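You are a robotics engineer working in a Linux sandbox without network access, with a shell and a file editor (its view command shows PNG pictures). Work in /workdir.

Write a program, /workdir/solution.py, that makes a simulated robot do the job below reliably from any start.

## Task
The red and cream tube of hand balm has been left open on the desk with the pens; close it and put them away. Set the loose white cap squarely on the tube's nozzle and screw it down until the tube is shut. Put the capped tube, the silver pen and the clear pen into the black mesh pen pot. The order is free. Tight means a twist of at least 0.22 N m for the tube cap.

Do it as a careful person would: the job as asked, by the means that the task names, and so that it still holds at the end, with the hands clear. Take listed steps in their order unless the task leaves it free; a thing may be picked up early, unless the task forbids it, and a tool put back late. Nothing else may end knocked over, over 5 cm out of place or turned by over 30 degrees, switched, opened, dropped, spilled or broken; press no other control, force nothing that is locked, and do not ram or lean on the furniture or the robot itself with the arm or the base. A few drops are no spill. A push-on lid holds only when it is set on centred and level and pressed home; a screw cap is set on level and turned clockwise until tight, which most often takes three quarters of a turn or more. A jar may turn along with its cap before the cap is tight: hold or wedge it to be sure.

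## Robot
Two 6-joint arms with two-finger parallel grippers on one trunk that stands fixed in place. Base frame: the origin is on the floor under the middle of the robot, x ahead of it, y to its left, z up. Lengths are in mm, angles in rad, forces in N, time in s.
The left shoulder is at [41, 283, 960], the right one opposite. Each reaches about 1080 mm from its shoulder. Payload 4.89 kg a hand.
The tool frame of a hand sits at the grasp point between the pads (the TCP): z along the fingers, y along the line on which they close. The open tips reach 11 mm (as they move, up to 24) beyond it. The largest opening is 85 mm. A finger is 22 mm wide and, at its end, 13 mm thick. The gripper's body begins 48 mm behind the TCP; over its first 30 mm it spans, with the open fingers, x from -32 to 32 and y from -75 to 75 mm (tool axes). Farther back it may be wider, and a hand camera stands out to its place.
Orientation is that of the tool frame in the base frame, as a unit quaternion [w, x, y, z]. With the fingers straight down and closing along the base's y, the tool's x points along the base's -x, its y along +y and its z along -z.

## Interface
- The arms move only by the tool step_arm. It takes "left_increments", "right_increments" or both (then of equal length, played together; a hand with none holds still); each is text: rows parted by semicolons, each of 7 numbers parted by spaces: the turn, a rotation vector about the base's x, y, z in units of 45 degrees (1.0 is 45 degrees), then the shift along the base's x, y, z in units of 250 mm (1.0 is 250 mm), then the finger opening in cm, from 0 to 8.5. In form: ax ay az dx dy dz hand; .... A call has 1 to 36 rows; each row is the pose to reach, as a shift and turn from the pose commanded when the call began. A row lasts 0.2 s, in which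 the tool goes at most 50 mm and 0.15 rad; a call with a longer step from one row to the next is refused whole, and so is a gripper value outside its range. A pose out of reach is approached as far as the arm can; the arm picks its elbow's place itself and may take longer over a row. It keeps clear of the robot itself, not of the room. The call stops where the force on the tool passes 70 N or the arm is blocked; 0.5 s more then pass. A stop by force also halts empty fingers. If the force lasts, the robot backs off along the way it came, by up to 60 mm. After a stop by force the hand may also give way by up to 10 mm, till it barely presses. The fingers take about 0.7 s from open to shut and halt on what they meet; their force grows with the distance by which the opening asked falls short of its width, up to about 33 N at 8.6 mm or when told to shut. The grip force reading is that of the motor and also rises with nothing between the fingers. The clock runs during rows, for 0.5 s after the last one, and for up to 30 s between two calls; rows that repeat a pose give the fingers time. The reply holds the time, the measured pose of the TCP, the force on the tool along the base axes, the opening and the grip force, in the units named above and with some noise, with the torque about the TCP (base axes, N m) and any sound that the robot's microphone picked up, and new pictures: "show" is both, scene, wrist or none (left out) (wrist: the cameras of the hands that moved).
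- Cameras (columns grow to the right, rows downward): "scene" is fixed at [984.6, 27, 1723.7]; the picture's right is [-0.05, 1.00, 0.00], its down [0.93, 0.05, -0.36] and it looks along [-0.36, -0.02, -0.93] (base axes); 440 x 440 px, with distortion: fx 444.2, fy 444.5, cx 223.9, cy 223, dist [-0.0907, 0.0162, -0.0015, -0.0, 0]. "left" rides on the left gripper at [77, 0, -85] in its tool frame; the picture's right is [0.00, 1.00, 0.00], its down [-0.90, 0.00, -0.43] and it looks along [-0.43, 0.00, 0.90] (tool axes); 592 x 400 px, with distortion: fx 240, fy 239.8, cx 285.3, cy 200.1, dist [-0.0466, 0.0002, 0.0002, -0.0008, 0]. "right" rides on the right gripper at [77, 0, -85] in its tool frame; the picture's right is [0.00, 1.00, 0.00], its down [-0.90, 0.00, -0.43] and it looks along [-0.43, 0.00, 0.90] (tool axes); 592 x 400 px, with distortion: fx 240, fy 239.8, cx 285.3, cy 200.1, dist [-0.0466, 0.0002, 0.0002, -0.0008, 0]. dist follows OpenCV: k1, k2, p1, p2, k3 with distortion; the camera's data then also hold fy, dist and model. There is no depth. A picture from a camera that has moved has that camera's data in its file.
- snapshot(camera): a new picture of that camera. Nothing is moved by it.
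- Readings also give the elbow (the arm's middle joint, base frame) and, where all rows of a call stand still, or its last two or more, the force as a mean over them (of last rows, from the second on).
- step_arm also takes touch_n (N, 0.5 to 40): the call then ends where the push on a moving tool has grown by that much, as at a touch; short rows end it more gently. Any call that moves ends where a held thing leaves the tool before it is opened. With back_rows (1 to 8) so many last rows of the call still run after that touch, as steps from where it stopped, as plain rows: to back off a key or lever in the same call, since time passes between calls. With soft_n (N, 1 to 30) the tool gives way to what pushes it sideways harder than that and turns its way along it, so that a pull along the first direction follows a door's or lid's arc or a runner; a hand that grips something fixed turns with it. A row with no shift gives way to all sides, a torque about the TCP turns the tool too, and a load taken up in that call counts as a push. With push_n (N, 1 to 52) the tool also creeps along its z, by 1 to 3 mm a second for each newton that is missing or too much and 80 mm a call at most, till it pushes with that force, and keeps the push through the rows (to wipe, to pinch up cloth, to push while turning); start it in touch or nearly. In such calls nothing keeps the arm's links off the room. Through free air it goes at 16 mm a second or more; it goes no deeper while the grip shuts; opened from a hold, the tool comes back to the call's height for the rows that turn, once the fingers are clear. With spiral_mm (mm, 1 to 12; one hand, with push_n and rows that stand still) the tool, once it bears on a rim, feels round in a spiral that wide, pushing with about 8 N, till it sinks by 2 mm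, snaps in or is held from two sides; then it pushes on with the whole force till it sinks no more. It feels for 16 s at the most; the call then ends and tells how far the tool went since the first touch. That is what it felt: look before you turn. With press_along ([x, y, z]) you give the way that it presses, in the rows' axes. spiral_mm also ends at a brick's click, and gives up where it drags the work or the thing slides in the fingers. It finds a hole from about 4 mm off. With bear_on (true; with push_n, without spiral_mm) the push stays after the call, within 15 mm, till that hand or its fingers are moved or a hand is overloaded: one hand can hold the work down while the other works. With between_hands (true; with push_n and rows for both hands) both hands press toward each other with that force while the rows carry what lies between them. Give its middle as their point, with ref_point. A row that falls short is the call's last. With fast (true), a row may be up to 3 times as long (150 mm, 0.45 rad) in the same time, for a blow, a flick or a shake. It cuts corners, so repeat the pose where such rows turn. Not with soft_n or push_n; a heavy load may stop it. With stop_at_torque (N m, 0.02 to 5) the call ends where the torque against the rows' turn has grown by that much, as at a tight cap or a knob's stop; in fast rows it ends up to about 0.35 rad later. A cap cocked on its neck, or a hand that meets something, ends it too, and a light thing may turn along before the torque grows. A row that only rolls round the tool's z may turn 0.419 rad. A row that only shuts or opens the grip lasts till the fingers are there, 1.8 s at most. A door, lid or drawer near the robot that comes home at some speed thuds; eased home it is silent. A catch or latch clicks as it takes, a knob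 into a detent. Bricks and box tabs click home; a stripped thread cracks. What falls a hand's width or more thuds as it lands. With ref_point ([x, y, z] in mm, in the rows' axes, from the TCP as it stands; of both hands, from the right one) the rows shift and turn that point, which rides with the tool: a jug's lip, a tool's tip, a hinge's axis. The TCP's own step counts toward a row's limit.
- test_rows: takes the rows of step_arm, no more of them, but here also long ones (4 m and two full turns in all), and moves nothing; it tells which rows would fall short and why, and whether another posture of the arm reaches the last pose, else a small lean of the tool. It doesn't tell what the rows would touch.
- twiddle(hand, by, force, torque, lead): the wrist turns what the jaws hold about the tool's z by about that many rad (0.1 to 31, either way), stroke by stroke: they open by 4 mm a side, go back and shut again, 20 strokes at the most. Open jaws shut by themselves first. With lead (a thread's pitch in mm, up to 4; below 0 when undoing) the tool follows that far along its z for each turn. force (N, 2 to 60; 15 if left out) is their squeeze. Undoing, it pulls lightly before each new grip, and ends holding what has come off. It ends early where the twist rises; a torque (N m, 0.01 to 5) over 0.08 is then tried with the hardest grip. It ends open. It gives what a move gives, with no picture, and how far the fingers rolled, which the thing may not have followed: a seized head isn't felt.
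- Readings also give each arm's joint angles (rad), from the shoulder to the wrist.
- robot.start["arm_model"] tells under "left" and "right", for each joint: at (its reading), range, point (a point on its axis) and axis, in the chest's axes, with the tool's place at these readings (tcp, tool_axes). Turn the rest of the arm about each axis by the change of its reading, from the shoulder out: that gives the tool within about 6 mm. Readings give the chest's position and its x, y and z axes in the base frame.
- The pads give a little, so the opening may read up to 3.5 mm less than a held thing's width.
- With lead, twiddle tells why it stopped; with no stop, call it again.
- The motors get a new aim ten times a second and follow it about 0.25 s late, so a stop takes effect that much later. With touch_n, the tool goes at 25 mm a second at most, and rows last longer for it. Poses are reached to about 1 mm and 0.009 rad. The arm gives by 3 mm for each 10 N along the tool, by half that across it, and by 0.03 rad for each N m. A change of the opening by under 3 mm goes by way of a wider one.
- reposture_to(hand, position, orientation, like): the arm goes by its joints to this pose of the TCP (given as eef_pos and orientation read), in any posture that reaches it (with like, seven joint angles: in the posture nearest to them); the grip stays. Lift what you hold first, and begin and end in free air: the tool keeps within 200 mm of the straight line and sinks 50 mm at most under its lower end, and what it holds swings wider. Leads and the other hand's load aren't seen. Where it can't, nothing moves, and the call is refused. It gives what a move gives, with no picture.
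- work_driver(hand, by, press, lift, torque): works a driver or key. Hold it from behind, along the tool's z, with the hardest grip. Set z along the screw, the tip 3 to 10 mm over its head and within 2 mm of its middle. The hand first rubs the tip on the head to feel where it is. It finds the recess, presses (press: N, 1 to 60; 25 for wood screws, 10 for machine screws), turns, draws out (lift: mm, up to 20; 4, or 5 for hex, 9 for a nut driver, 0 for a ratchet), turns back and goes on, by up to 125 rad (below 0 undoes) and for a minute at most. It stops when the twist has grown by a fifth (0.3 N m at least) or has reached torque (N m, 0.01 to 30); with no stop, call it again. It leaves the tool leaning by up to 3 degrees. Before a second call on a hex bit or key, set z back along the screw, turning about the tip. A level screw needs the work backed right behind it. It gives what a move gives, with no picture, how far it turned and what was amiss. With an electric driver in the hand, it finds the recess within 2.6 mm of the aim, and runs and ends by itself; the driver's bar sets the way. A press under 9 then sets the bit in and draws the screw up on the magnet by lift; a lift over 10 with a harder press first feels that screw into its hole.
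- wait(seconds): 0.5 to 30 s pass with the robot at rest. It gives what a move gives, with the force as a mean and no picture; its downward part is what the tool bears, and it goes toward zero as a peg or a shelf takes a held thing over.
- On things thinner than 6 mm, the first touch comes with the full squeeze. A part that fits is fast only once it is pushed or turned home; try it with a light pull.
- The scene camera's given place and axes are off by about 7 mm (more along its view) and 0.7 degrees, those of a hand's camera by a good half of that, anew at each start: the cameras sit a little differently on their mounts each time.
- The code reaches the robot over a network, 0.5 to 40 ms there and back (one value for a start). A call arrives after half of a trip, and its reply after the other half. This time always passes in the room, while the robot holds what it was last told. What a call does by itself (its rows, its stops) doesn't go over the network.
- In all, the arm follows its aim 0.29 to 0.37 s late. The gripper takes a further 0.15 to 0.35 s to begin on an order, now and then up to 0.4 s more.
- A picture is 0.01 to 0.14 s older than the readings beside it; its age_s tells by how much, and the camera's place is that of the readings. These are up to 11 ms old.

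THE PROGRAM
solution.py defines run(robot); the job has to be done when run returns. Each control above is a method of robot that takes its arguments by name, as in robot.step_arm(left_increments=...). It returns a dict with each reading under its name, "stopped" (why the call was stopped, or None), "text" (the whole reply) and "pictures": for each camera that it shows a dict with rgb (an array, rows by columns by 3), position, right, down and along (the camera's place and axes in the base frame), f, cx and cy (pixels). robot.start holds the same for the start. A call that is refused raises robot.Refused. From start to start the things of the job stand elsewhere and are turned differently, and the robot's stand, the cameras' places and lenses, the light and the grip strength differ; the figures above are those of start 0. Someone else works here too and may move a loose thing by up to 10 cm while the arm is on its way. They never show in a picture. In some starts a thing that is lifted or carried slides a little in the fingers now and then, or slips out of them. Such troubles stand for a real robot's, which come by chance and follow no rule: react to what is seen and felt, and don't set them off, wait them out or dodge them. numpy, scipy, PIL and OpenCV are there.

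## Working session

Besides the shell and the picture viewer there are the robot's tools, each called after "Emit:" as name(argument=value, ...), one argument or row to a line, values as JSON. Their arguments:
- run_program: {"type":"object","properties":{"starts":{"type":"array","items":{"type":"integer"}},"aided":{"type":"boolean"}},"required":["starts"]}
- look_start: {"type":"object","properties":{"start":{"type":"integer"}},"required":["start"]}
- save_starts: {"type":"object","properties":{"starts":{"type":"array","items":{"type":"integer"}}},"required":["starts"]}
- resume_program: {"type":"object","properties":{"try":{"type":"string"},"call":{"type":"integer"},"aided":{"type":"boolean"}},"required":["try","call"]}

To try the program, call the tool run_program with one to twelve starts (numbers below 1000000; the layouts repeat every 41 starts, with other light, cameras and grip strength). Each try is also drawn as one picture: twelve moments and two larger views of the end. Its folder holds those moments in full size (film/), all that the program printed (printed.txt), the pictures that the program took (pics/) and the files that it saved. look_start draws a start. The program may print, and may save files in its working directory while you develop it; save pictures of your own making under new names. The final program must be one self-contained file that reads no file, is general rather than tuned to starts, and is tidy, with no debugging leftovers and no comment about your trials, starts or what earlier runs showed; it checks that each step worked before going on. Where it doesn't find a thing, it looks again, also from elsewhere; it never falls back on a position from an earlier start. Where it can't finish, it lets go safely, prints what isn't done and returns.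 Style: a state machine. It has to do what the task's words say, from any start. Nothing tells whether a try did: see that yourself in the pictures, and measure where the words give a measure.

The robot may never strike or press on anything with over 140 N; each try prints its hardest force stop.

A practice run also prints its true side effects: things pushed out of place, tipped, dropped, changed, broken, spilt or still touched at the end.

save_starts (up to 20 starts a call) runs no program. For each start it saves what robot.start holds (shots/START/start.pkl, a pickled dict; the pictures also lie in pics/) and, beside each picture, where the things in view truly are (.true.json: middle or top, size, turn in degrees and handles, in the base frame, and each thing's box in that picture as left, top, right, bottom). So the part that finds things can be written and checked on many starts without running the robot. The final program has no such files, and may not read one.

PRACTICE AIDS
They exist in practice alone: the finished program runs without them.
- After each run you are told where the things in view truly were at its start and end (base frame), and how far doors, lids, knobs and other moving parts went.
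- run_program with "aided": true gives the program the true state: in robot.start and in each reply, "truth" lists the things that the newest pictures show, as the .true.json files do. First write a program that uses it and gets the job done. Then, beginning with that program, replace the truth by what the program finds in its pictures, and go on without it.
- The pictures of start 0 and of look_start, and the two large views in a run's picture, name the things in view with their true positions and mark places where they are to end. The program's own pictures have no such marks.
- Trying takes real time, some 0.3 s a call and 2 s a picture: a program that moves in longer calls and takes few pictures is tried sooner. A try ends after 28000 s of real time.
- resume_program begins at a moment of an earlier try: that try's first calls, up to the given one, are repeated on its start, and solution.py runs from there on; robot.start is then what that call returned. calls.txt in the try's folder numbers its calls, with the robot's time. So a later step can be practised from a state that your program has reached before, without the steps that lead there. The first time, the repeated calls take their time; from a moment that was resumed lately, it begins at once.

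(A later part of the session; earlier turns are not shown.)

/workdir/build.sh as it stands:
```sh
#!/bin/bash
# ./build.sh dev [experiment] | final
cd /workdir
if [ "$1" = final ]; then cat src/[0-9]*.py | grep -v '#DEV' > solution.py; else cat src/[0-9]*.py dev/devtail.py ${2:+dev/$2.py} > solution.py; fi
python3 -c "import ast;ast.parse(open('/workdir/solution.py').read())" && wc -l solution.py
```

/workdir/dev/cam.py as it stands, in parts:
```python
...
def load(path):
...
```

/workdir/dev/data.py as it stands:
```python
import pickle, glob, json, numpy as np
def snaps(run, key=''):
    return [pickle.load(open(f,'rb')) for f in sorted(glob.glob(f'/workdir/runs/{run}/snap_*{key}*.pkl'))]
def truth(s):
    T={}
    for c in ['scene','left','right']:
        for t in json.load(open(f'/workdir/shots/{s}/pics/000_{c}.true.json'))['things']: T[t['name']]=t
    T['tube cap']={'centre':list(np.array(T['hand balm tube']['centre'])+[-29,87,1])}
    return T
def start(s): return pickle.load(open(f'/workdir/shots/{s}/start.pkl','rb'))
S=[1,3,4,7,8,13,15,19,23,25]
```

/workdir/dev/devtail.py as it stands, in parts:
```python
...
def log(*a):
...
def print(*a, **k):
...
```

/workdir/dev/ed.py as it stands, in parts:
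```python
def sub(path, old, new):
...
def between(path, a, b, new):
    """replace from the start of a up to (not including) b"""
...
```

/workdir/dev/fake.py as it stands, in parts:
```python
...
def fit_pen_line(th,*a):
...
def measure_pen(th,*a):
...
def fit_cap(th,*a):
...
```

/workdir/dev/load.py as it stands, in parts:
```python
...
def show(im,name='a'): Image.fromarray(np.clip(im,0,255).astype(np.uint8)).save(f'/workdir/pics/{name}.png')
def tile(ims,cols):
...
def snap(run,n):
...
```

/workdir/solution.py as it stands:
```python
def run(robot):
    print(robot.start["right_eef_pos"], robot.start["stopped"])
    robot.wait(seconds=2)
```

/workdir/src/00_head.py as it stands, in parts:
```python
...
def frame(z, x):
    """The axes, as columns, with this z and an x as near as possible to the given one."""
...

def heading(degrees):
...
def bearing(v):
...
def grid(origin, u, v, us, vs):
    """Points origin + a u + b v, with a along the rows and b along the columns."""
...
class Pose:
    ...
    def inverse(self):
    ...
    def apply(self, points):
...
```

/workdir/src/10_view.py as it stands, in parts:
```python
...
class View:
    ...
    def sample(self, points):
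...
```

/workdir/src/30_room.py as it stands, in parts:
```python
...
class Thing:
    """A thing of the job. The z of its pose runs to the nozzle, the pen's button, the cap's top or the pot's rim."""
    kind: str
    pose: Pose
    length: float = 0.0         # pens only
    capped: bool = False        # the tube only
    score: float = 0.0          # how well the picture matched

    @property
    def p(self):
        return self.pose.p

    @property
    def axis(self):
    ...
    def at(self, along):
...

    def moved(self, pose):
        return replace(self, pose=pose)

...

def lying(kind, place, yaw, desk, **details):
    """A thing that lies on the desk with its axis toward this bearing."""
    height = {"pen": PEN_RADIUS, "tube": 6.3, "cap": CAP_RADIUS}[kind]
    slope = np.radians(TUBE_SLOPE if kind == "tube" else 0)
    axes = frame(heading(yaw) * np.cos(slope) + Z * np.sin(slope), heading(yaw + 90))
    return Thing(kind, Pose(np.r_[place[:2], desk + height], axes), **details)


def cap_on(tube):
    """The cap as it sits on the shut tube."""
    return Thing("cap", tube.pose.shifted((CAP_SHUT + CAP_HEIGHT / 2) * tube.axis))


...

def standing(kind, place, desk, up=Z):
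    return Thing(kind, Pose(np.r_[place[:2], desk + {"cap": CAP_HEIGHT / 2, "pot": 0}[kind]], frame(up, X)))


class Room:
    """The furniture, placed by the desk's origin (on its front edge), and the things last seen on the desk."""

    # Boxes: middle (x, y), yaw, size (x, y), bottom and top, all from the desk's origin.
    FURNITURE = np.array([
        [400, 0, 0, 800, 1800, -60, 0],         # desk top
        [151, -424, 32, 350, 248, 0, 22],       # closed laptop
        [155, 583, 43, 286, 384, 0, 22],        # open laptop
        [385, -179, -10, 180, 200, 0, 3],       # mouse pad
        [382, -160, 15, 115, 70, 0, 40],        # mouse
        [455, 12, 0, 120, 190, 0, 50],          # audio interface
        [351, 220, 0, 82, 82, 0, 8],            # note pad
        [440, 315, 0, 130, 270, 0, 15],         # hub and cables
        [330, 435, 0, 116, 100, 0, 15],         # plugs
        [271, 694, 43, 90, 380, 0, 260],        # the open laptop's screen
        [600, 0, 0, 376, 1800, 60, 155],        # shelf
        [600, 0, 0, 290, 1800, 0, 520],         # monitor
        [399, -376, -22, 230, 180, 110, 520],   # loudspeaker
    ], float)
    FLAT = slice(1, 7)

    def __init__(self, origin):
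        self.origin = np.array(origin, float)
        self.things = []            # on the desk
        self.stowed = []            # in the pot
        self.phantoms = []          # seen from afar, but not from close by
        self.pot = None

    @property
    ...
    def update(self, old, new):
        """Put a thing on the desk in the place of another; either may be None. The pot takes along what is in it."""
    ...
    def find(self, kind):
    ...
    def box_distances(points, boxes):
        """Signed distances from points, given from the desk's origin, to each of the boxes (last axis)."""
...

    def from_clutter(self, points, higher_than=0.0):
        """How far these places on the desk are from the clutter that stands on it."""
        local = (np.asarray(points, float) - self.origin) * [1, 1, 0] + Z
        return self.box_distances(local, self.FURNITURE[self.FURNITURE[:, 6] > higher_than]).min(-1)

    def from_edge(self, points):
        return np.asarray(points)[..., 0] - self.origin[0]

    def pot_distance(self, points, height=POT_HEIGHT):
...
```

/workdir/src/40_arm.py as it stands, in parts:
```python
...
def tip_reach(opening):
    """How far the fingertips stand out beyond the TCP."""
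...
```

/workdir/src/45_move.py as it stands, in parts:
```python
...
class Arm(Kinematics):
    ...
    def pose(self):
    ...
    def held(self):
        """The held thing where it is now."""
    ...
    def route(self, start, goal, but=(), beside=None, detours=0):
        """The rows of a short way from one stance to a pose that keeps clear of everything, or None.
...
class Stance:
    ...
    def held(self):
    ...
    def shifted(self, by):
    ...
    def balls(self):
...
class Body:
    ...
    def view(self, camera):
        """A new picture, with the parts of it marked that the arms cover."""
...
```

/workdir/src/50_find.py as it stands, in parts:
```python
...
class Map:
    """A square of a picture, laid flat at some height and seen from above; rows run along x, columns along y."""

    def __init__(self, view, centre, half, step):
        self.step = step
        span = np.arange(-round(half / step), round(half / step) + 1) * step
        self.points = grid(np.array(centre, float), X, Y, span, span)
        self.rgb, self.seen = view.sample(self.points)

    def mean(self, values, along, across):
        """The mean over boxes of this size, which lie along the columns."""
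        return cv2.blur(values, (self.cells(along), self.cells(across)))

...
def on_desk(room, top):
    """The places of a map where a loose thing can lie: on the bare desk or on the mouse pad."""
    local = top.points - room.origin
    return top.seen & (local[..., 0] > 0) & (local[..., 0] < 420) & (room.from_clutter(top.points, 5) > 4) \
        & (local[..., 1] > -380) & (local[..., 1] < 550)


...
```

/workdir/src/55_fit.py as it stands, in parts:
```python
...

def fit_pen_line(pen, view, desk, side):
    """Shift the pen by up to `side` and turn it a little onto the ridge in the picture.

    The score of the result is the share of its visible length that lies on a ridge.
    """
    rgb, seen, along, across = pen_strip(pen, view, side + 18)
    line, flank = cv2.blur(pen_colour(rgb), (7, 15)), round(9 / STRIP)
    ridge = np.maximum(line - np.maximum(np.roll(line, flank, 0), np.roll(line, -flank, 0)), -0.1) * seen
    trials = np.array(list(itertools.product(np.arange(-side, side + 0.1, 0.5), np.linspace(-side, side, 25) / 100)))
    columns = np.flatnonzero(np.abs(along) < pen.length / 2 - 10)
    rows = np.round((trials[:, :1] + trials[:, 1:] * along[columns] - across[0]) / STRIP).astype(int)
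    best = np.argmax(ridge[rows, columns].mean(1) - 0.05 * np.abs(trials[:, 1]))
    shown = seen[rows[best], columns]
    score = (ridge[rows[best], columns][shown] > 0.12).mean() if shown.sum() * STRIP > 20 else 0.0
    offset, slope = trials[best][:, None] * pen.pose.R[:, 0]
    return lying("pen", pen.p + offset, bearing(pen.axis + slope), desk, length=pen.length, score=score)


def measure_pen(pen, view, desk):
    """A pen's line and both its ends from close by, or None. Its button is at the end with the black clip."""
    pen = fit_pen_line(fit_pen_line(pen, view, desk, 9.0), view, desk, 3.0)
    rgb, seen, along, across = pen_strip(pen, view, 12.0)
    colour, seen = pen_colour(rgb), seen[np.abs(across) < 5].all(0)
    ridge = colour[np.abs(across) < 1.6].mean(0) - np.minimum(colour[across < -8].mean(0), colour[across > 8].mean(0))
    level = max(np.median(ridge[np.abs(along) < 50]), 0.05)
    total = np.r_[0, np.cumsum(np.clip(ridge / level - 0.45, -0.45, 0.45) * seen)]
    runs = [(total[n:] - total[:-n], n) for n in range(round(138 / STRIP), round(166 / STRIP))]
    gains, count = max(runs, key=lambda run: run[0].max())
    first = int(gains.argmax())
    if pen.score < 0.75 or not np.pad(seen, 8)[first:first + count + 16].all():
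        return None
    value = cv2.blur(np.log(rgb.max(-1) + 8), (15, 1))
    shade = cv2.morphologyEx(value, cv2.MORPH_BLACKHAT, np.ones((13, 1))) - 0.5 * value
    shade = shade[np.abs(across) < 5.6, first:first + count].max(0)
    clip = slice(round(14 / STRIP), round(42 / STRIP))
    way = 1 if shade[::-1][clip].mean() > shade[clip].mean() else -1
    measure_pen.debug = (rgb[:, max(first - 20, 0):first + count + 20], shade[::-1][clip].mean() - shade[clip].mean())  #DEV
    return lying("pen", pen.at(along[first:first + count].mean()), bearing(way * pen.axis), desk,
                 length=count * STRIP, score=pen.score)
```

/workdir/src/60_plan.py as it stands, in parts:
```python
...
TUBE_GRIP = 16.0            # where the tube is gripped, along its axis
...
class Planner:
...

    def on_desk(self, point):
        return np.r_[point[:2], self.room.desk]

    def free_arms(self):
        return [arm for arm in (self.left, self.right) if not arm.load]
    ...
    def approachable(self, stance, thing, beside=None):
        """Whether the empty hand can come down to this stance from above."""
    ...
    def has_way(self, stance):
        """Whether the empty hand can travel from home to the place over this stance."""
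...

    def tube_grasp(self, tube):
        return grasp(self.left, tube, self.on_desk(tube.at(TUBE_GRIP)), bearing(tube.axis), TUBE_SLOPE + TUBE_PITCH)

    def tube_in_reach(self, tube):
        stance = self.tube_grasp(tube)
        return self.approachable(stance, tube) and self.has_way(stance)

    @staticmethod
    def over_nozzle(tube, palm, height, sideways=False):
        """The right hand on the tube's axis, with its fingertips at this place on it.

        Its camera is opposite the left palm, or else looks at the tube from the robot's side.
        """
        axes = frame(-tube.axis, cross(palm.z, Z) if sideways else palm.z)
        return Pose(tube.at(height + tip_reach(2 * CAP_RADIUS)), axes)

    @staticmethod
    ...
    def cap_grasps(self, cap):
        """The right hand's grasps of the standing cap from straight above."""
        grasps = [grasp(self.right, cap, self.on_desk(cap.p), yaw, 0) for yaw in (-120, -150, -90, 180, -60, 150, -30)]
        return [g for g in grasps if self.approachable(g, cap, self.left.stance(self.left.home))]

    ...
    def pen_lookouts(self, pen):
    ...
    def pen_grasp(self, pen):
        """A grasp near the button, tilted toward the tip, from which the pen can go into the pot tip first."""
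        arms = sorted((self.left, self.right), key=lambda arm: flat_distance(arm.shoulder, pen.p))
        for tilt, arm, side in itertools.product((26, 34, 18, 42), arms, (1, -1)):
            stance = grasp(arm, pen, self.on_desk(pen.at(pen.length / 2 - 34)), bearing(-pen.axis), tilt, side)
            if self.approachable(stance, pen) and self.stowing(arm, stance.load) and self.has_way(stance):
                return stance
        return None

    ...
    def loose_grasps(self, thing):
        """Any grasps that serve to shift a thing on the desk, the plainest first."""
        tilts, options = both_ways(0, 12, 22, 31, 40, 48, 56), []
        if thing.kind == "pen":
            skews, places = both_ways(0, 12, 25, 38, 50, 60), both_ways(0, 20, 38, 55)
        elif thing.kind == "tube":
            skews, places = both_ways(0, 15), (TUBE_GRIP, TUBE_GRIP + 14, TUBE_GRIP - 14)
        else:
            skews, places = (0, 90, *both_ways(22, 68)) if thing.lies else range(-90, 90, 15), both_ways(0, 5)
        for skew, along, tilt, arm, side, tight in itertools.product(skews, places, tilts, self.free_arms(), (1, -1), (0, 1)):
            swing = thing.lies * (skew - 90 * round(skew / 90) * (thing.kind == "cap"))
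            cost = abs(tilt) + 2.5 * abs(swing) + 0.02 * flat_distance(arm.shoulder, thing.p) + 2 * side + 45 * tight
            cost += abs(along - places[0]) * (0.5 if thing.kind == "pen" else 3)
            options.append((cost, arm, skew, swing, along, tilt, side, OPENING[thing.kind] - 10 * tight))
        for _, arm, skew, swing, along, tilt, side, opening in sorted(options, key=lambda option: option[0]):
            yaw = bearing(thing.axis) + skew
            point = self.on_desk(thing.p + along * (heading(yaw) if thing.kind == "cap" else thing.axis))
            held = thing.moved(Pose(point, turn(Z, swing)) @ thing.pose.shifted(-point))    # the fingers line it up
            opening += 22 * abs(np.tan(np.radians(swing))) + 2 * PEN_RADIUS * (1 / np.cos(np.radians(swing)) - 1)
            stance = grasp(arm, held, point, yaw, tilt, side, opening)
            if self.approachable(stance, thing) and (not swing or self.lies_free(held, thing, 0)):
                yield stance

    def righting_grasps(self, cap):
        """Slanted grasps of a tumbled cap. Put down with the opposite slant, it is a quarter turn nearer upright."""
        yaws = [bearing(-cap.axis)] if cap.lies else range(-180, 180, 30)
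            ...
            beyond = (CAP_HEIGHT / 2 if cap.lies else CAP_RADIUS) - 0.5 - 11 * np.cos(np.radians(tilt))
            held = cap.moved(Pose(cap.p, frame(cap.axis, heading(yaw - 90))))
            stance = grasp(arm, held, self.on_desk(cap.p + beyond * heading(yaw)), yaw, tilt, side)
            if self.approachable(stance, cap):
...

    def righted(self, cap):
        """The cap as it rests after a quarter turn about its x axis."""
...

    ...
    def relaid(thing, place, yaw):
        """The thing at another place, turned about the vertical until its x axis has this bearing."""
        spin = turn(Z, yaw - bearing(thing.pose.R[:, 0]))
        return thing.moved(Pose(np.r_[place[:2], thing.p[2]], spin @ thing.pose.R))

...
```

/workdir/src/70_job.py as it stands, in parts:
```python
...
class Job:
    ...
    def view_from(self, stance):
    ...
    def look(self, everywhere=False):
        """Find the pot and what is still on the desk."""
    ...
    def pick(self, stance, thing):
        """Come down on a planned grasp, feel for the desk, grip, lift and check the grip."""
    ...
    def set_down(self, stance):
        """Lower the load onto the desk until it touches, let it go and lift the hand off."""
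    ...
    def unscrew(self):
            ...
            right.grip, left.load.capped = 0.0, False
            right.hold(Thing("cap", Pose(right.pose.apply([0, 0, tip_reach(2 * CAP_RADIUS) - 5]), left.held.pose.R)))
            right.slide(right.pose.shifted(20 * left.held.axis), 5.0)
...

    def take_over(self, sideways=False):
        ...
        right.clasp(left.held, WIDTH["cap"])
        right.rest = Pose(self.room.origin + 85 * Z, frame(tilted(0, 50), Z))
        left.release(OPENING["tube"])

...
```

```bash
cd /workdir/dev; cat > t51.py <<'E'
from load import *
d=snap('021_start0',549); v=d['view']; o=d['state']['room'][0]; room=Room(o)
ims=[]
for n in (549,330):
  v=snap('021_start0',n)['view']
  for h in (19.5,):
    top=Map(v,o+[150,-400,h],230,0.7); im=np.clip(top.rgb*1.3,0,255).copy()
    dist=room.box_distances((top.points-o)*[1,1,0]+Z,room.FURNITURE[1:2])[...,0]
    im[(dist>0)&(dist<0.8)]=(0,255,0); ims.append(im)
show(tile(ims,2))
for t in snap('021_start0',330)['truth']:
    if 'laptop' in t['name'] and 'key' not in t['name'] or 'note' in t['name'] or 'mat' in t['name'] or 'pad' in t['name']: print({k:t[k] for k in t if k!='box'})
print(o)
E
python3 t51.py
```

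```text
[654.     4.   752.61]
```

View /workdir/pics/a.png

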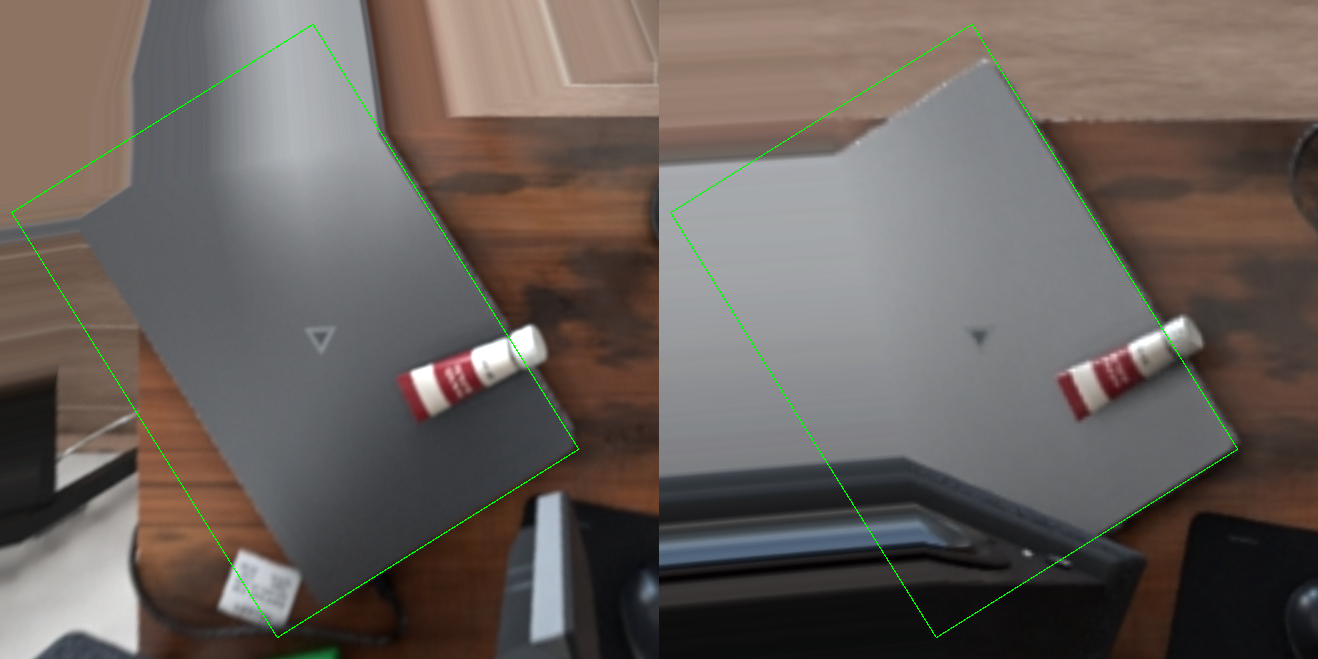

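```bash
cd /workdir/dev; cp -r ../src ../src_bak_1507; cat > e60.py <<'E'
from ed import *
sub('30_room','[151, -424, 32, 350, 248, 0, 22], ','[152, -403, 32, 326, 216, 0, 20], ')
sub('30_room','''    FLAT = slice(1, 7)
''','''    FLAT = slice(1, 7)          # what hides the wood and tells where the desk is
    BEDS = [1, 3, 6]            # what a thing can be picked up from
''')
sub('30_room','''    def from_edge(self, points):''','''    def level(self, points):
        """The height on which a thing lies at these places: that of the desk, or of flat clutter."""
        local, beds = (np.asarray(points, float) - self.origin) * [1, 1, 0] + Z, self.FURNITURE[self.BEDS]
        return self.desk + ((self.box_distances(local, beds) < 0) * beds[:, 6]).max(-1)

    def from_edge(self, points):''')
between('30_room','def lying(','def cap_on','''def lying(kind, place, yaw, level, **details):
    """A thing that lies on this level with its axis toward this bearing."""
    height = {"pen": PEN_RADIUS, "tube": 6.3, "cap": CAP_RADIUS}[kind]
    slope = np.radians(TUBE_SLOPE if kind == "tube" else 0)
    axes = frame(heading(yaw) * np.cos(slope) + Z * np.sin(slope), heading(yaw + 90))
    return Thing(kind, Pose(np.r_[place[:2], level + height], axes), **details)


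''')
sub('30_room','''def standing(kind, place, desk, up=Z):
    return Thing(kind, Pose(np.r_[place[:2], desk + {"cap": CAP_HEIGHT / 2, "pot": 0}[kind]], frame(up, X)))''','''def standing(kind, place, level):
    return Thing(kind, Pose(np.r_[place[:2], level + {"cap": CAP_HEIGHT / 2, "pot": 0}[kind]], np.eye(3)))''')
E
cat ed.py; grep -n "standing(" ../src/*.py | cut -c1-150; grep -n "\.desk\|desk)" ../src/[5-7]*.py | cut -c1-170
```

```text
def sub(path, old, new):
    path='/workdir/src/'+path; s=open(path).read()
    assert s.count(old)==1, (path, old, s.count(old))
    open(path,'w').write(s.replace(old,new))
def between(path, a, b, new):
    """replace from the start of a up to (not including) b"""
    path='/workdir/src/'+path; s=open(path).read()
    assert s.count(a)==1, (path, a, s.count(a))
    i=s.index(a); j=s.index(b,i+len(a)) if b else len(s)
    open(path,'w').write(s[:i]+new+s[j:])
../src/30_room.py:78:def standing(kind, place, desk, up=Z):
../src/50_find.py:124:        cap = fit_on_desk(standing("cap", place, room.desk), [view])
../src/50_find.py:179:    pots = [standing("pot", place, room.desk) for place in floor.peaks(score, 0.2)[:5]] + [room.pot]
../src/55_fit.py:157:    ways = [standing("cap", cap.p, desk)] + [lying("cap", cap.p, yaw, desk) for yaw in range(0, 180, 30)]
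../src/60_plan.py:311:            way, moved = np.linspace(pot.p, place, 9), standing("pot", place, room.desk)
../src/50_find.py:88:    top = Map(view, np.r_[centre[:2], room.desk + 12], half, step)
../src/50_find.py:102:    tube = fit_on_desk(lying("tube", place, yaw, room.desk), [view])
../src/50_find.py:119:    top = Map(view, np.r_[centre[:2], room.desk + 11], half, step)
../src/50_find.py:124:        cap = fit_on_desk(standing("cap", place, room.desk), [view])
../src/50_find.py:126:            cap = cap if cap.score > 0.9 else fit_cap(cap, [view], room.desk)
../src/50_find.py:142:    top = Map(view, np.r_[centre[:2], room.desk + PEN_RADIUS], half, step)
../src/50_find.py:156:        pens.append(lying("pen", place, yaw, room.desk, length=PEN_LENGTH, score=score))
../src/50_find.py:172:    floor, rim = (Map(view, np.r_[centre[:2], room.desk + h], half, step) for h in (POT_FLOOR, POT_HEIGHT))
../src/50_find.py:179:    pots = [standing("pot", place, room.desk) for place in floor.peaks(score, 0.2)[:5]] + [room.pot]
../src/55_fit.py:155:def fit_cap(cap, views, desk):
../src/55_fit.py:157:    ways = [standing("cap", cap.p, desk)] + [lying("cap", cap.p, yaw, desk) for yaw in range(0, 180, 30)]
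../src/55_fit.py:202:def measure_pen(pen, view, desk):
../src/60_plan.py:45:        return np.r_[point[:2], self.room.desk]
../src/60_plan.py:109:            place = np.array([room.origin[0] + inside, y, room.desk + z])
../src/60_plan.py:136:            tube = lying("tube", self.room.origin + [x, y, 0], yaw, self.room.desk + HOVER)
../src/60_plan.py:250:        height = self.room.desk + (CAP_HEIGHT / 2 if cap.lies else CAP_RADIUS)
../src/60_plan.py:311:            way, moved = np.linspace(pot.p, place, 9), standing("pot", place, room.desk)
../src/70_job.py:153:            cap = fit_cap(cap, views, room.desk) if views else cap
../src/70_job.py:180:            pen = measure_pen(rough, self.view_from(stance), room.desk)
../src/70_job.py:191:        seen = fit_pen_line(thing, view, self.room.desk, 5.0) if thing.kind == "pen" else fit_on_desk(thing, [view])
../src/70_job.py:506:                arm.feel((self.room.desk - arm.pose.p[2]) * Z, 3.0, step=4.0)
```

```bash
cd /workdir/dev; cat > e60.py <<'E'
from ed import *
f='30_room.py'
sub(f,'[151, -424, 32, 350, 248, 0, 22], ','[152, -403, 32, 326, 216, 0, 20], ')
sub(f,'''    FLAT = slice(1, 7)
''','''    FLAT = slice(1, 7)          # what hides the wood, and so tells where the desk is
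    BEDS = [1, 3, 6]            # what a thing can be picked up from
''')
sub(f,'''    def from_edge(self, points):''','''    def level(self, points):
        """The height on which a thing lies at these places: that of the desk, or of flat clutter."""
        local, beds = (np.asarray(points, float) - self.origin) * [1, 1, 0] + Z, self.FURNITURE[self.BEDS]
        return self.desk + ((self.box_distances(local, beds) < 0) * beds[:, 6]).max(-1)

    def from_edge(self, points):''')
sub(f,'''    def from_clutter(self, points, higher_than=0.0):
        """How far these places on the desk are from the clutter that stands on it."""
        local = (np.asarray(points, float) - self.origin) * [1, 1, 0] + Z
        return self.box_distances(local, self.FURNITURE[self.FURNITURE[:, 6] > higher_than]).min(-1)
''','''    def from_clutter(self, points, but=()):
        """How far these places on the desk are from the clutter that stands on it."""
        local = (np.asarray(points, float) - self.origin) * [1, 1, 0] + Z
        return self.box_distances(local, np.delete(self.FURNITURE, [0, *but], 0)).min(-1)
''')
sub(f,'''    pose: Pose
    length: float''','''    pose: Pose
    level: float = 0.0          # the height of what it lies on, or last lay on
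    length: float''')
sub(f,'''    def moved(self, pose):''','''    def under(self, along=0.0):
        return np.r_[self.at(along)[:2], self.level]

    def moved(self, pose):''')
between(f,'def lying(','def cap_on','''def lying(kind, place, yaw, level, **details):
    """A thing that lies on this level with its axis toward this bearing."""
    height = {"pen": PEN_RADIUS, "tube": 6.3, "cap": CAP_RADIUS}[kind]
    slope = np.radians(TUBE_SLOPE if kind == "tube" else 0)
    axes = frame(heading(yaw) * np.cos(slope) + Z * np.sin(slope), heading(yaw + 90))
    return Thing(kind, Pose(np.r_[place[:2], level + height], axes), level, **details)


''')
sub(f,'''def standing(kind, place, desk, up=Z):
    return Thing(kind, Pose(np.r_[place[:2], desk + {"cap": CAP_HEIGHT / 2, "pot": 0}[kind]], frame(up, X)))''','''def standing(kind, place, level):
    return Thing(kind, Pose(np.r_[place[:2], level + {"cap": CAP_HEIGHT / 2, "pot": 0}[kind]], np.eye(3)), level)''')
f='50_find.py'
between(f,'    """A square of a picture, laid','    def mean(','''    """A square of a picture, laid out at some height over the desk and seen from above; columns run along y."""

    def __init__(self, view, room, centre, half, step, height):
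        self.step = step
        span = np.arange(-round(half / step), round(half / step) + 1) * step
        self.points = grid(centre * [1, 1, 0], X, Y, span, span)
        self.points[..., 2] = room.level(self.points) + height
        self.rgb, self.seen = view.sample(self.points)

''')
sub(f,'''on the bare desk or on the mouse pad."""''','''on the bare desk or on flat clutter."""''')
sub(f,'(room.from_clutter(top.points, 5) > 4)','(room.from_clutter(top.points, room.BEDS) > 4)')
sub(f,'(local[..., 1] > -380)','(local[..., 1] > -420)')
sub(f,'Map(view, np.r_[centre[:2], room.desk + 12], half, step)','Map(view, room, centre, half, step, 12)')
sub(f,'Map(view, np.r_[centre[:2], room.desk + 11], half, step)','Map(view, room, centre, half, step, 11)')
sub(f,'Map(view, np.r_[centre[:2], room.desk + PEN_RADIUS], half, step)','Map(view, room, centre, half, step, PEN_RADIUS)')
sub(f,'Map(view, np.r_[centre[:2], room.desk + h], half, step) for h in','Map(view, room, centre, half, step, height) for height in')
sub(f,'lying("tube", place, yaw, room.desk)','lying("tube", place, yaw, room.level(place))')
sub(f,'standing("cap", place, room.desk)','standing("cap", place, room.level(place))')
sub(f,'fit_cap(cap, [view], room.desk)','fit_cap(cap, [view])')
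sub(f,'lying("pen", place, yaw, room.desk,','lying("pen", place, yaw, room.level(place),')
f='55_fit.py'
sub(f,'def fit_cap(cap, views, desk):','def fit_cap(cap, views):')
sub(f,'[standing("cap", cap.p, desk)] + [lying("cap", cap.p, yaw, desk)','[standing("cap", cap.p, cap.level)] + [lying("cap", cap.p, yaw, cap.level)')
sub(f,'def fit_pen_line(pen, view, desk, side):','def fit_pen_line(pen, view, side):')
sub(f,'bearing(pen.axis + slope), desk,','bearing(pen.axis + slope), pen.level,')
sub(f,'def measure_pen(pen, view, desk):','def measure_pen(pen, view):')
sub(f,'fit_pen_line(fit_pen_line(pen, view, desk, 9.0), view, desk, 3.0)','fit_pen_line(fit_pen_line(pen, view, 9.0), view, 3.0)')
sub(f,'bearing(way * pen.axis), desk,','bearing(way * pen.axis), pen.level,')
f='60_plan.py'
sub(f,'''    def on_desk(self, point):
        return np.r_[point[:2], self.room.desk]

''','')
sub(f,'self.on_desk(tube.at(TUBE_GRIP))','tube.under(TUBE_GRIP)')
sub(f,'self.on_desk(cap.p), yaw, 0)','cap.under(), yaw, 0)')
sub(f,'self.on_desk(pen.at(pen.length / 2 - 34))','pen.under(pen.length / 2 - 34)')
sub(f,'self.on_desk(thing.p + along * (heading(yaw) if thing.kind == "cap" else thing.axis))','thing.under() + along * heading(yaw) if thing.kind == "cap" else thing.under(along)')
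sub(f,'self.on_desk(cap.p + beyond * heading(yaw))','cap.under() + beyond * heading(yaw)')
sub(f,'''    def righted(self, cap):''','''    @staticmethod
    def righted(cap):''')
sub(f,'height = self.room.desk + (CAP_HEIGHT','height = cap.level + (CAP_HEIGHT')
sub(f,'''        return thing.moved(Pose(np.r_[place[:2], thing.p[2]], spin @ thing.pose.R))''','''        return replace(thing, pose=Pose(place + (thing.p[2] - thing.level) * Z, spin @ thing.pose.R), level=place[2])''')
sub(f,'"""The thing at another place, turned about','"""The thing at another place of the desk, turned about')
f='70_job.py'
sub(f,'fit_cap(cap, views, room.desk)','fit_cap(cap, views)')
sub(f,'measure_pen(rough, self.view_from(stance), room.desk)','measure_pen(rough, self.view_from(stance))')
sub(f,'fit_pen_line(thing, view, self.room.desk, 5.0)','fit_pen_line(thing, view, 5.0)')
sub(f,'right.rest = Pose(self.room.origin + 85 * Z,','right.rest = Pose(right.load.under() + 85 * Z,')
sub(f,'Thing("cap", Pose(right.pose.apply([0, 0, tip_reach(2 * CAP_RADIUS) - 5]), left.held.pose.R))','replace(cap_on(left.held), pose=Pose(right.pose.apply([0, 0, tip_reach(2 * CAP_RADIUS) - 5]), left.held.pose.R))')
sub('30_room.py','return Thing("cap", tube.pose.shifted((CAP_SHUT + CAP_HEIGHT / 2) * tube.axis))','return Thing("cap", tube.pose.shifted((CAP_SHUT + CAP_HEIGHT / 2) * tube.axis), tube.level)')
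E
python3 e60.py; grep -n "Thing(" *.py ../src/*.py | cut -c1-140; grep -n "from_clutter(" ../src/*.py | cut -c1-140;  cat fake.py | head -150
```

```text
e60.py:36:    return Thing(kind, Pose(np.r_[place[:2], level + height], axes), level, **details)
e60.py:41:    return Thing(kind, Pose(np.r_[place[:2], desk + {"cap": CAP_HEIGHT / 2, "pot": 0}[kind]], frame(up, X)))''','''def standing(ki
e60.py:42:    return Thing(kind, Pose(np.r_[place[:2], level + {"cap": CAP_HEIGHT / 2, "pot": 0}[kind]], np.eye(3)), level)''')
e60.py:93:sub(f,'Thing("cap", Pose(right.pose.apply([0, 0, tip_reach(2 * CAP_RADIUS) - 5]), left.held.pose.R))','replace(cap_on(left.held), 
e60.py:94:sub('30_room.py','return Thing("cap", tube.pose.shifted((CAP_SHUT + CAP_HEIGHT / 2) * tube.axis))','return Thing("cap", tube.pose.
load.py:37:    if isinstance(x,dict) and 'kind' in x: return Thing(**{k:unplain(v) for k,v in x.items()})
../src/30_room.py:69:    return Thing(kind, Pose(np.r_[place[:2], level + height], axes), level, **details)
../src/30_room.py:74:    return Thing("cap", tube.pose.shifted((CAP_SHUT + CAP_HEIGHT / 2) * tube.axis), tube.level)
../src/30_room.py:83:    return Thing(kind, Pose(np.r_[place[:2], level + {"cap": CAP_HEIGHT / 2, "pot": 0}[kind]], np.eye(3)), level)
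../src/30_room.py:174:    def from_clutter(self, points, but=()):
../src/50_find.py:73:    return top.seen & (local[..., 0] > 0) & (local[..., 0] < 420) & (room.from_clutter(top.points, room.BEDS) > 4) \
../src/50_find.py:179:    score = score * (room.from_clutter(floor.points) > 30) * (room.from_edge(floor.points) > 10)
../src/60_plan.py:135:            if self.room.from_clutter(tube.p) > 35 and stance.gap() > 15:
../src/60_plan.py:145:                       - 4 * min(self.room.from_clutter(wait.held.p), 70))
../src/60_plan.py:257:        return min((self.room.from_clutter(balls[:, :3]) - balls[:, 3]).min(),
../src/60_plan.py:311:                                      room.from_clutter(way), room.from_edge(way)]) - POT_RADIUS
# kinematic stand-in for the simulator: tests the state machine's logic with ideal sight
import sys; ARG=sys.argv[1:]
exec(open('/workdir/dev/load.py').read())
import io, traceback
LOG=[]
def _f(a):
    if isinstance(a,Thing): return f"<{a.kind}{'+' if a.capped else ''} {a.p[:2].round()} {bearing(a.axis):.0f}/{angle_between(a.axis,Z):.0f}>"
    if isinstance(a,Pose): return '('+ps(a)+')'
    return str(a)
def log(*a): LOG.append(' '.join(map(_f,a)))
def print(*a,**k): LOG.append('PRINT '+' '.join(map(str,a)))
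import builtins
true_of=truth
def truth(b): return ''
class W: pass
class DV:
    def __init__(s): s.pose=Pose(np.zeros(3),np.eye(3))
    def hide(s,*a,**k): pass
def free_spot(th):
    r=W.room; b=th.balls(); o=np.vstack([t.balls() for t in r.things]+[np.zeros((1,4))])
    return min((r.from_clutter(b[:,:3],5)-b[:,3]).min(),(r.from_edge(b)-8).min(),(r.pot_distance(b[:,:3])-b[:,3]).min(),(cdist(b[:,:2],o[:,:2])-b[:,3:]-o[:,3]).min()+2)>0
def land(th,sd,syaw,tumble=False):
    for k in range(400):
        p=th.p+W.rng.normal(0,sd+0.3*k,3); yaw=(bearing(th.axis) if th.lies or not sd else W.rng.uniform(0,360))+W.rng.normal(0,syaw+.2*k)
        if th.kind=='cap':
            m=W.rng.choice(3,p=[.5,.35,.15]) if tumble else (1 if th.lies else 0 if th.upright else 2)
            n=standing('cap',p,W.room.desk) if m==0 else lying('cap',p,yaw,W.room.desk) if m==1 else standing('cap',p,W.room.desk,-Z)
        else: n=lying(th.kind,p,yaw,W.room.desk,length=th.length,capped=th.capped)
        if free_spot(n): break
    W.room.things.append(n); return n
def drop(arm,slip):
    l=W.held.pop(arm.name); th=l.moved(arm.pose@l.pose); th.capped=th.kind=='tube' and W.capped
    if any(o.kind==th.kind for o in W.held.values()): return
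    if th.kind=='pot': W.room.update(W.room.pot,standing('pot',th.p,W.room.desk)); return
    if W.room.catches(th): W.room.stowed.append(th.moved(th.pose.shifted((W.room.desk+2-th.balls()[:,2].min())*Z))); return
    h=min((th.p[2]-W.room.desk)/100,1.5)
    n=land(th,(25 if th.kind=='cap' else 15)*h,25*h,True) if slip else land(th,0,0)
    if slip: log('   SLIP',n)
def someone():
    r=W.room; c=r.things+[r.pot]*(not any(l.kind=='pot' for l in W.held.values()))
    if not c: return
    th=c[W.rng.integers(len(c))]
    for k in range(100):
        d=heading(W.rng.uniform(0,360))*W.rng.uniform(25,100 if th.kind!='pot' else 60)
        n=th.moved(Pose(th.p+d,turn(Z,W.rng.uniform(-50,50))@th.pose.R))
        if min(flat_distance(n.p,s) for s in ([60,420,0],[60,-420,0]))>1050 or min(flat_distance(n.p,a.pose.p) for a in (W.body.left,W.body.right))<60: continue
        if th.kind=='pot':
            if min(r.from_clutter(n.p),r.from_edge(n.p))>50 and all(flat_distance(t.balls()[:,:3],n.p).min()>65 for t in r.things): r.update(th,n); break
        else:
            r.things.remove(th); ok=free_spot(n) and r.from_edge(n.p)>40; r.things.append(n if ok else th)
            if ok: break
    log('   SOMEONE',th,n)
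def play(self,poses,**o):
    W.calls+=1
    if W.calls>6000: raise RuntimeError('too many calls')
    l=W.held.get(self.name); dist=np.linalg.norm(poses[-1].p-self.pose.p)
    slip_at=W.rng.integers(len(poses)) if l and l.kind!='pot' and dist>30 and 'touch_n' not in o and len(W.held)+0<3 and W.rng.random()<W.slip else -1
    if dist>100 and W.moves and W.rng.random()<0.05: W.moves-=1; someone()
    if not l: put(self,self.pose,self.grip)
    for k,p in enumerate(poses):
        if self.joints(p,limits=False)[2]<0.01: return 'out of reach'
        going=p.p[2]<self.pose.p[2]
        put(self,p)
        if k==slip_at: drop(self,True); put(self,p,0); return 'the held thing left the tool'
        if 'touch_n' in o and going:
            low=carried(p,hand_balls(round(self.opening)))[:,2].min()
            if low<W.room.desk or l and l.kind=='pot': return 'force on the tool'
            if l and l.kind=='cap' and 'left' in W.held and self.name=='right' and flat_distance(p.p,self.other.pose.p)<90 and rim_height(self.held,self.other.held)<49.8: return 'force on the tool'
            if l and (l.moved(p@l.pose).balls()@[0,0,1,-1]).min()<W.room.desk-2: return 'force on the tool'
        if dist>30 and k%2==0 and 'touch_n' not in o:
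            st=Stance(self,p,self.opening,None); near=[t for t in W.room.things+W.room.stowed+[W.room.pot] if (t.kind!='pot' and cdist([p.p],t.balls()[:,:3]).min()<45) or t.kind=='pot' and (l and l.kind=='pot' or self.opening==24 and not l)]
            g=W.room.clearance(st.balls(),near)
            if g<-3: W.hits+=1; log('   HIT',round(g),self.name,p)
    return None
def fingers(self,opening):
    self.grip=opening; l=W.held.get(self.name); tip=self.pose.apply([0,0,14])
    if opening>0:
        if l: drop(self,False)
        put(self,self.pose,opening); return
    o=W.held.get(self.other.name); c=[(cdist([tip],t.balls()[:,:3]).min(),t) for t in W.room.things]+[(abs(flat_distance(tip,W.room.pot.p)-39)+max(0,abs(tip[2]-W.room.desk-80)-15),W.room.pot)]
    if o and np.linalg.norm(tip-self.other.pose.p)<100:
        th=o.moved(self.other.pose@o.pose); w=24 if self.name=='right' else 16
    else:
        d,th=min(c,key=lambda x:x[0])
        if d>13: put(self,self.pose,0); return
        w={'pen':10,'cap':24,'tube':28,'pot':5}[th.kind]
        if th.kind!='pot':
            W.room.things.remove(th)
            if th.kind=='pen':
                ax=cross(self.pose.R[:,1],Z); ax=ax*np.sign(ax@th.axis); s=(tip-th.p)@th.axis
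                th=lying('pen',tip-s*unit(ax),bearing(ax),W.room.desk,length=th.length)
    W.held[self.name]=th.moved(self.pose.inverse()@th.pose); put(self,self.pose,w)
def call(self,control,**k):
    if control=='twiddle':
        if W.held.get('right') and W.held['right'].kind=='cap': W.capped=True
        W.held.pop('right',None); put(self.right,self.right.pose,36); return {'stopped':'torque asked'}
    return {}
Arm.play,Arm.fingers,Body.call,Body.view=play,fingers,call,lambda s,c:(lambda v:(setattr(v,'pose',Pose(getattr(s,c).pose.apply(CAMERA),np.eye(3))) if c!='scene' else 0,v)[1])(DV())
def nearest(th,d,kind=None):
    c=[t for t in W.room.things+[W.room.pot] if t.kind==th.kind and flat_distance(t.p,th.p)<d and (not t.lies or t.kind=='cap' or abs(t.axis@th.axis)>.97)]
    return min(c,key=lambda t:flat_distance(t.p,th.p),default=None)
def fit_on_desk(th,views):
    t=nearest(th,12)
    return replace(th,score=0) if not t else replace(th.moved(Pose(t.p,th.pose.R)) if th.kind!='tube' else t,score=1)
def fit_pen_line(th,*a):
    t=nearest(th,30); return replace(th,score=1. if t and abs((t.p-th.p)@th.pose.R[:,0])<6 else 0)
def measure_pen(th,*a):
    t=nearest(th,40); return t and replace(t,score=1.)
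measure_pen.debug=[0,0]
def fit_cap(th,*a):
    t=nearest(th,15); return replace(t,score=1.) if t else replace(th,score=0)
def face_cap(c,v): return c
face_cap.debug=[]
def fit_outline(th,*a,**k): return replace(th,score=1.)
def measure_rim(*a,**k): return 45.5
def spot_pot(*a): return replace(W.room.pot)
def spot_things(v,room,*a):
    if room.things: return []
    return [lying('pen',t.at(W.rng.normal(0,7)),bearing(t.axis)%180,room.desk,length=153,score=.45) if t.kind=='pen' else replace(t,score=1.) for t in W.room.things]
def survey(self):
    self.room=self.body.room=Room(W.room.origin); self.planner=Planner(self.body); self.surveyed=True; self.send_home(); return self.look
Job.survey=survey
def true_room(s,tr=true_room):
    global truth
    k,truth=truth,true_of
    try: return tr(s)
    finally: truth=k
def trial(seed,slip=None,moves=None):
    LOG.clear(); W.rng=np.random.default_rng(seed); s=seed%30
    W.room=true_room(s); W.held={}; W.capped=False; W.calls=W.hits=0; p0=W.room.pot.p
    W.slip=[0,.1,.25][seed//30%3] if slip is None else slip; W.moves=[3,2,1][seed//30%3] if moves is None else moves
    job=Job(FakeRobot(start(s))); W.body=job.body; t=time.time()
    try: job.run()
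    except Exception: LOG.append(traceback.format_exc())
    ok=len(W.room.stowed)==3 and W.capped and not W.held
    sb=[l[15:] for l in LOG if l.startswith('PRINT Setb') and 'left the tool' not in l]
    open(f'/tmp/fake_{seed}.txt','w').write('\n'.join(l for l in LOG if not l.startswith(('STATE','again','touch','grip','pot ','pre ','set ','twid','tube in','cap in','lowered'))))
    builtins.print(seed,'ok  ' if ok else 'FAIL',f'{time.time()-t:.0f}s calls {W.calls} slips {sum("SLIP" in l for l in LOG)} hits {W.hits} nudges {sum(l.startswith("nudge") for l in LOG)} shifts {sum(l.startswith("shift") for l in LOG)} pot {flat_distance(W.room.pot.p,job.pot_place):.0f}',{k[:34]:sb.count(k) for k in sb},'' if 'Done' in LOG[-1] else LOG[-1][-150:],flush=True)
if __name__=='__main__':
    for seed in (range(*map(int,ARG[0].split(':'))) if ':' in ARG[0] else map(int,ARG)): trial(seed)
```

```bash
cd /workdir/dev; cat > exp3.py <<'E'
# lay the pens on the closed laptop, to practise finding them there
_choose = Job.choose
_left = [2]
def _choose2(self):
    room, pl = self.room, self.planner
    rng = np.random.default_rng(int(room.pot.p.sum() * 7) + _left[0])
    pens = [p for p in room.find('pen') if p.level < room.desk + 5 and p.p[1] > room.origin[1] - 230]
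    if _left[0] and pens:
        _left[0] -= 1
        rough = min(pens, key=lambda p: p.p[1])
        pen = measure_pen(rough, self.view_from(next(pl.pen_lookouts(rough)))); room.update(rough, pen)
        for g in itertools.islice((g for g in pl.loose_grasps(pen) if g.arm is self.right and pl.has_way(g)), 3):
            for _ in range(200):
                place = room.origin + ([rng.uniform(60, 120), rng.uniform(-400, -360), 20] if _left[0] else [rng.uniform(170, 230), rng.uniform(-330, -240), 20])
                laid = pl.relaid(g.held, place, rng.uniform(0, 360))
                down = replace(g, pose=laid.pose @ g.load.pose.inverse())
                others = [t for t in room.things if t is not pen]
                if pl.approachable(down, pen) and room.pot_distance(laid.balls()[:, :3]).min() > 20 and all(cdist(laid.balls()[:, :2], t.balls()[:, :2]).min() > 25 for t in others) \
                        and g.arm.route(replace(g.shifted(HOVER * Z), opening=14), down.pose.shifted(HOVER * Z), [pen]):
                    self.pick(g, pen); self.set_down(down)
                    log('LAID', laid); self.body.view('right')
                    for st in itertools.islice(pl.pen_lookouts(laid), 0, 9, 4): self.view_from(st); log('CLOSE')
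                    return self.look
    if STOP:
        self.look(everywhere=True); raise SystemExit
    return _choose(self)
Job.choose = _choose2
STOP = True
E
cd ..; ./build.sh dev exp3
```

```text
2220 solution.py
```

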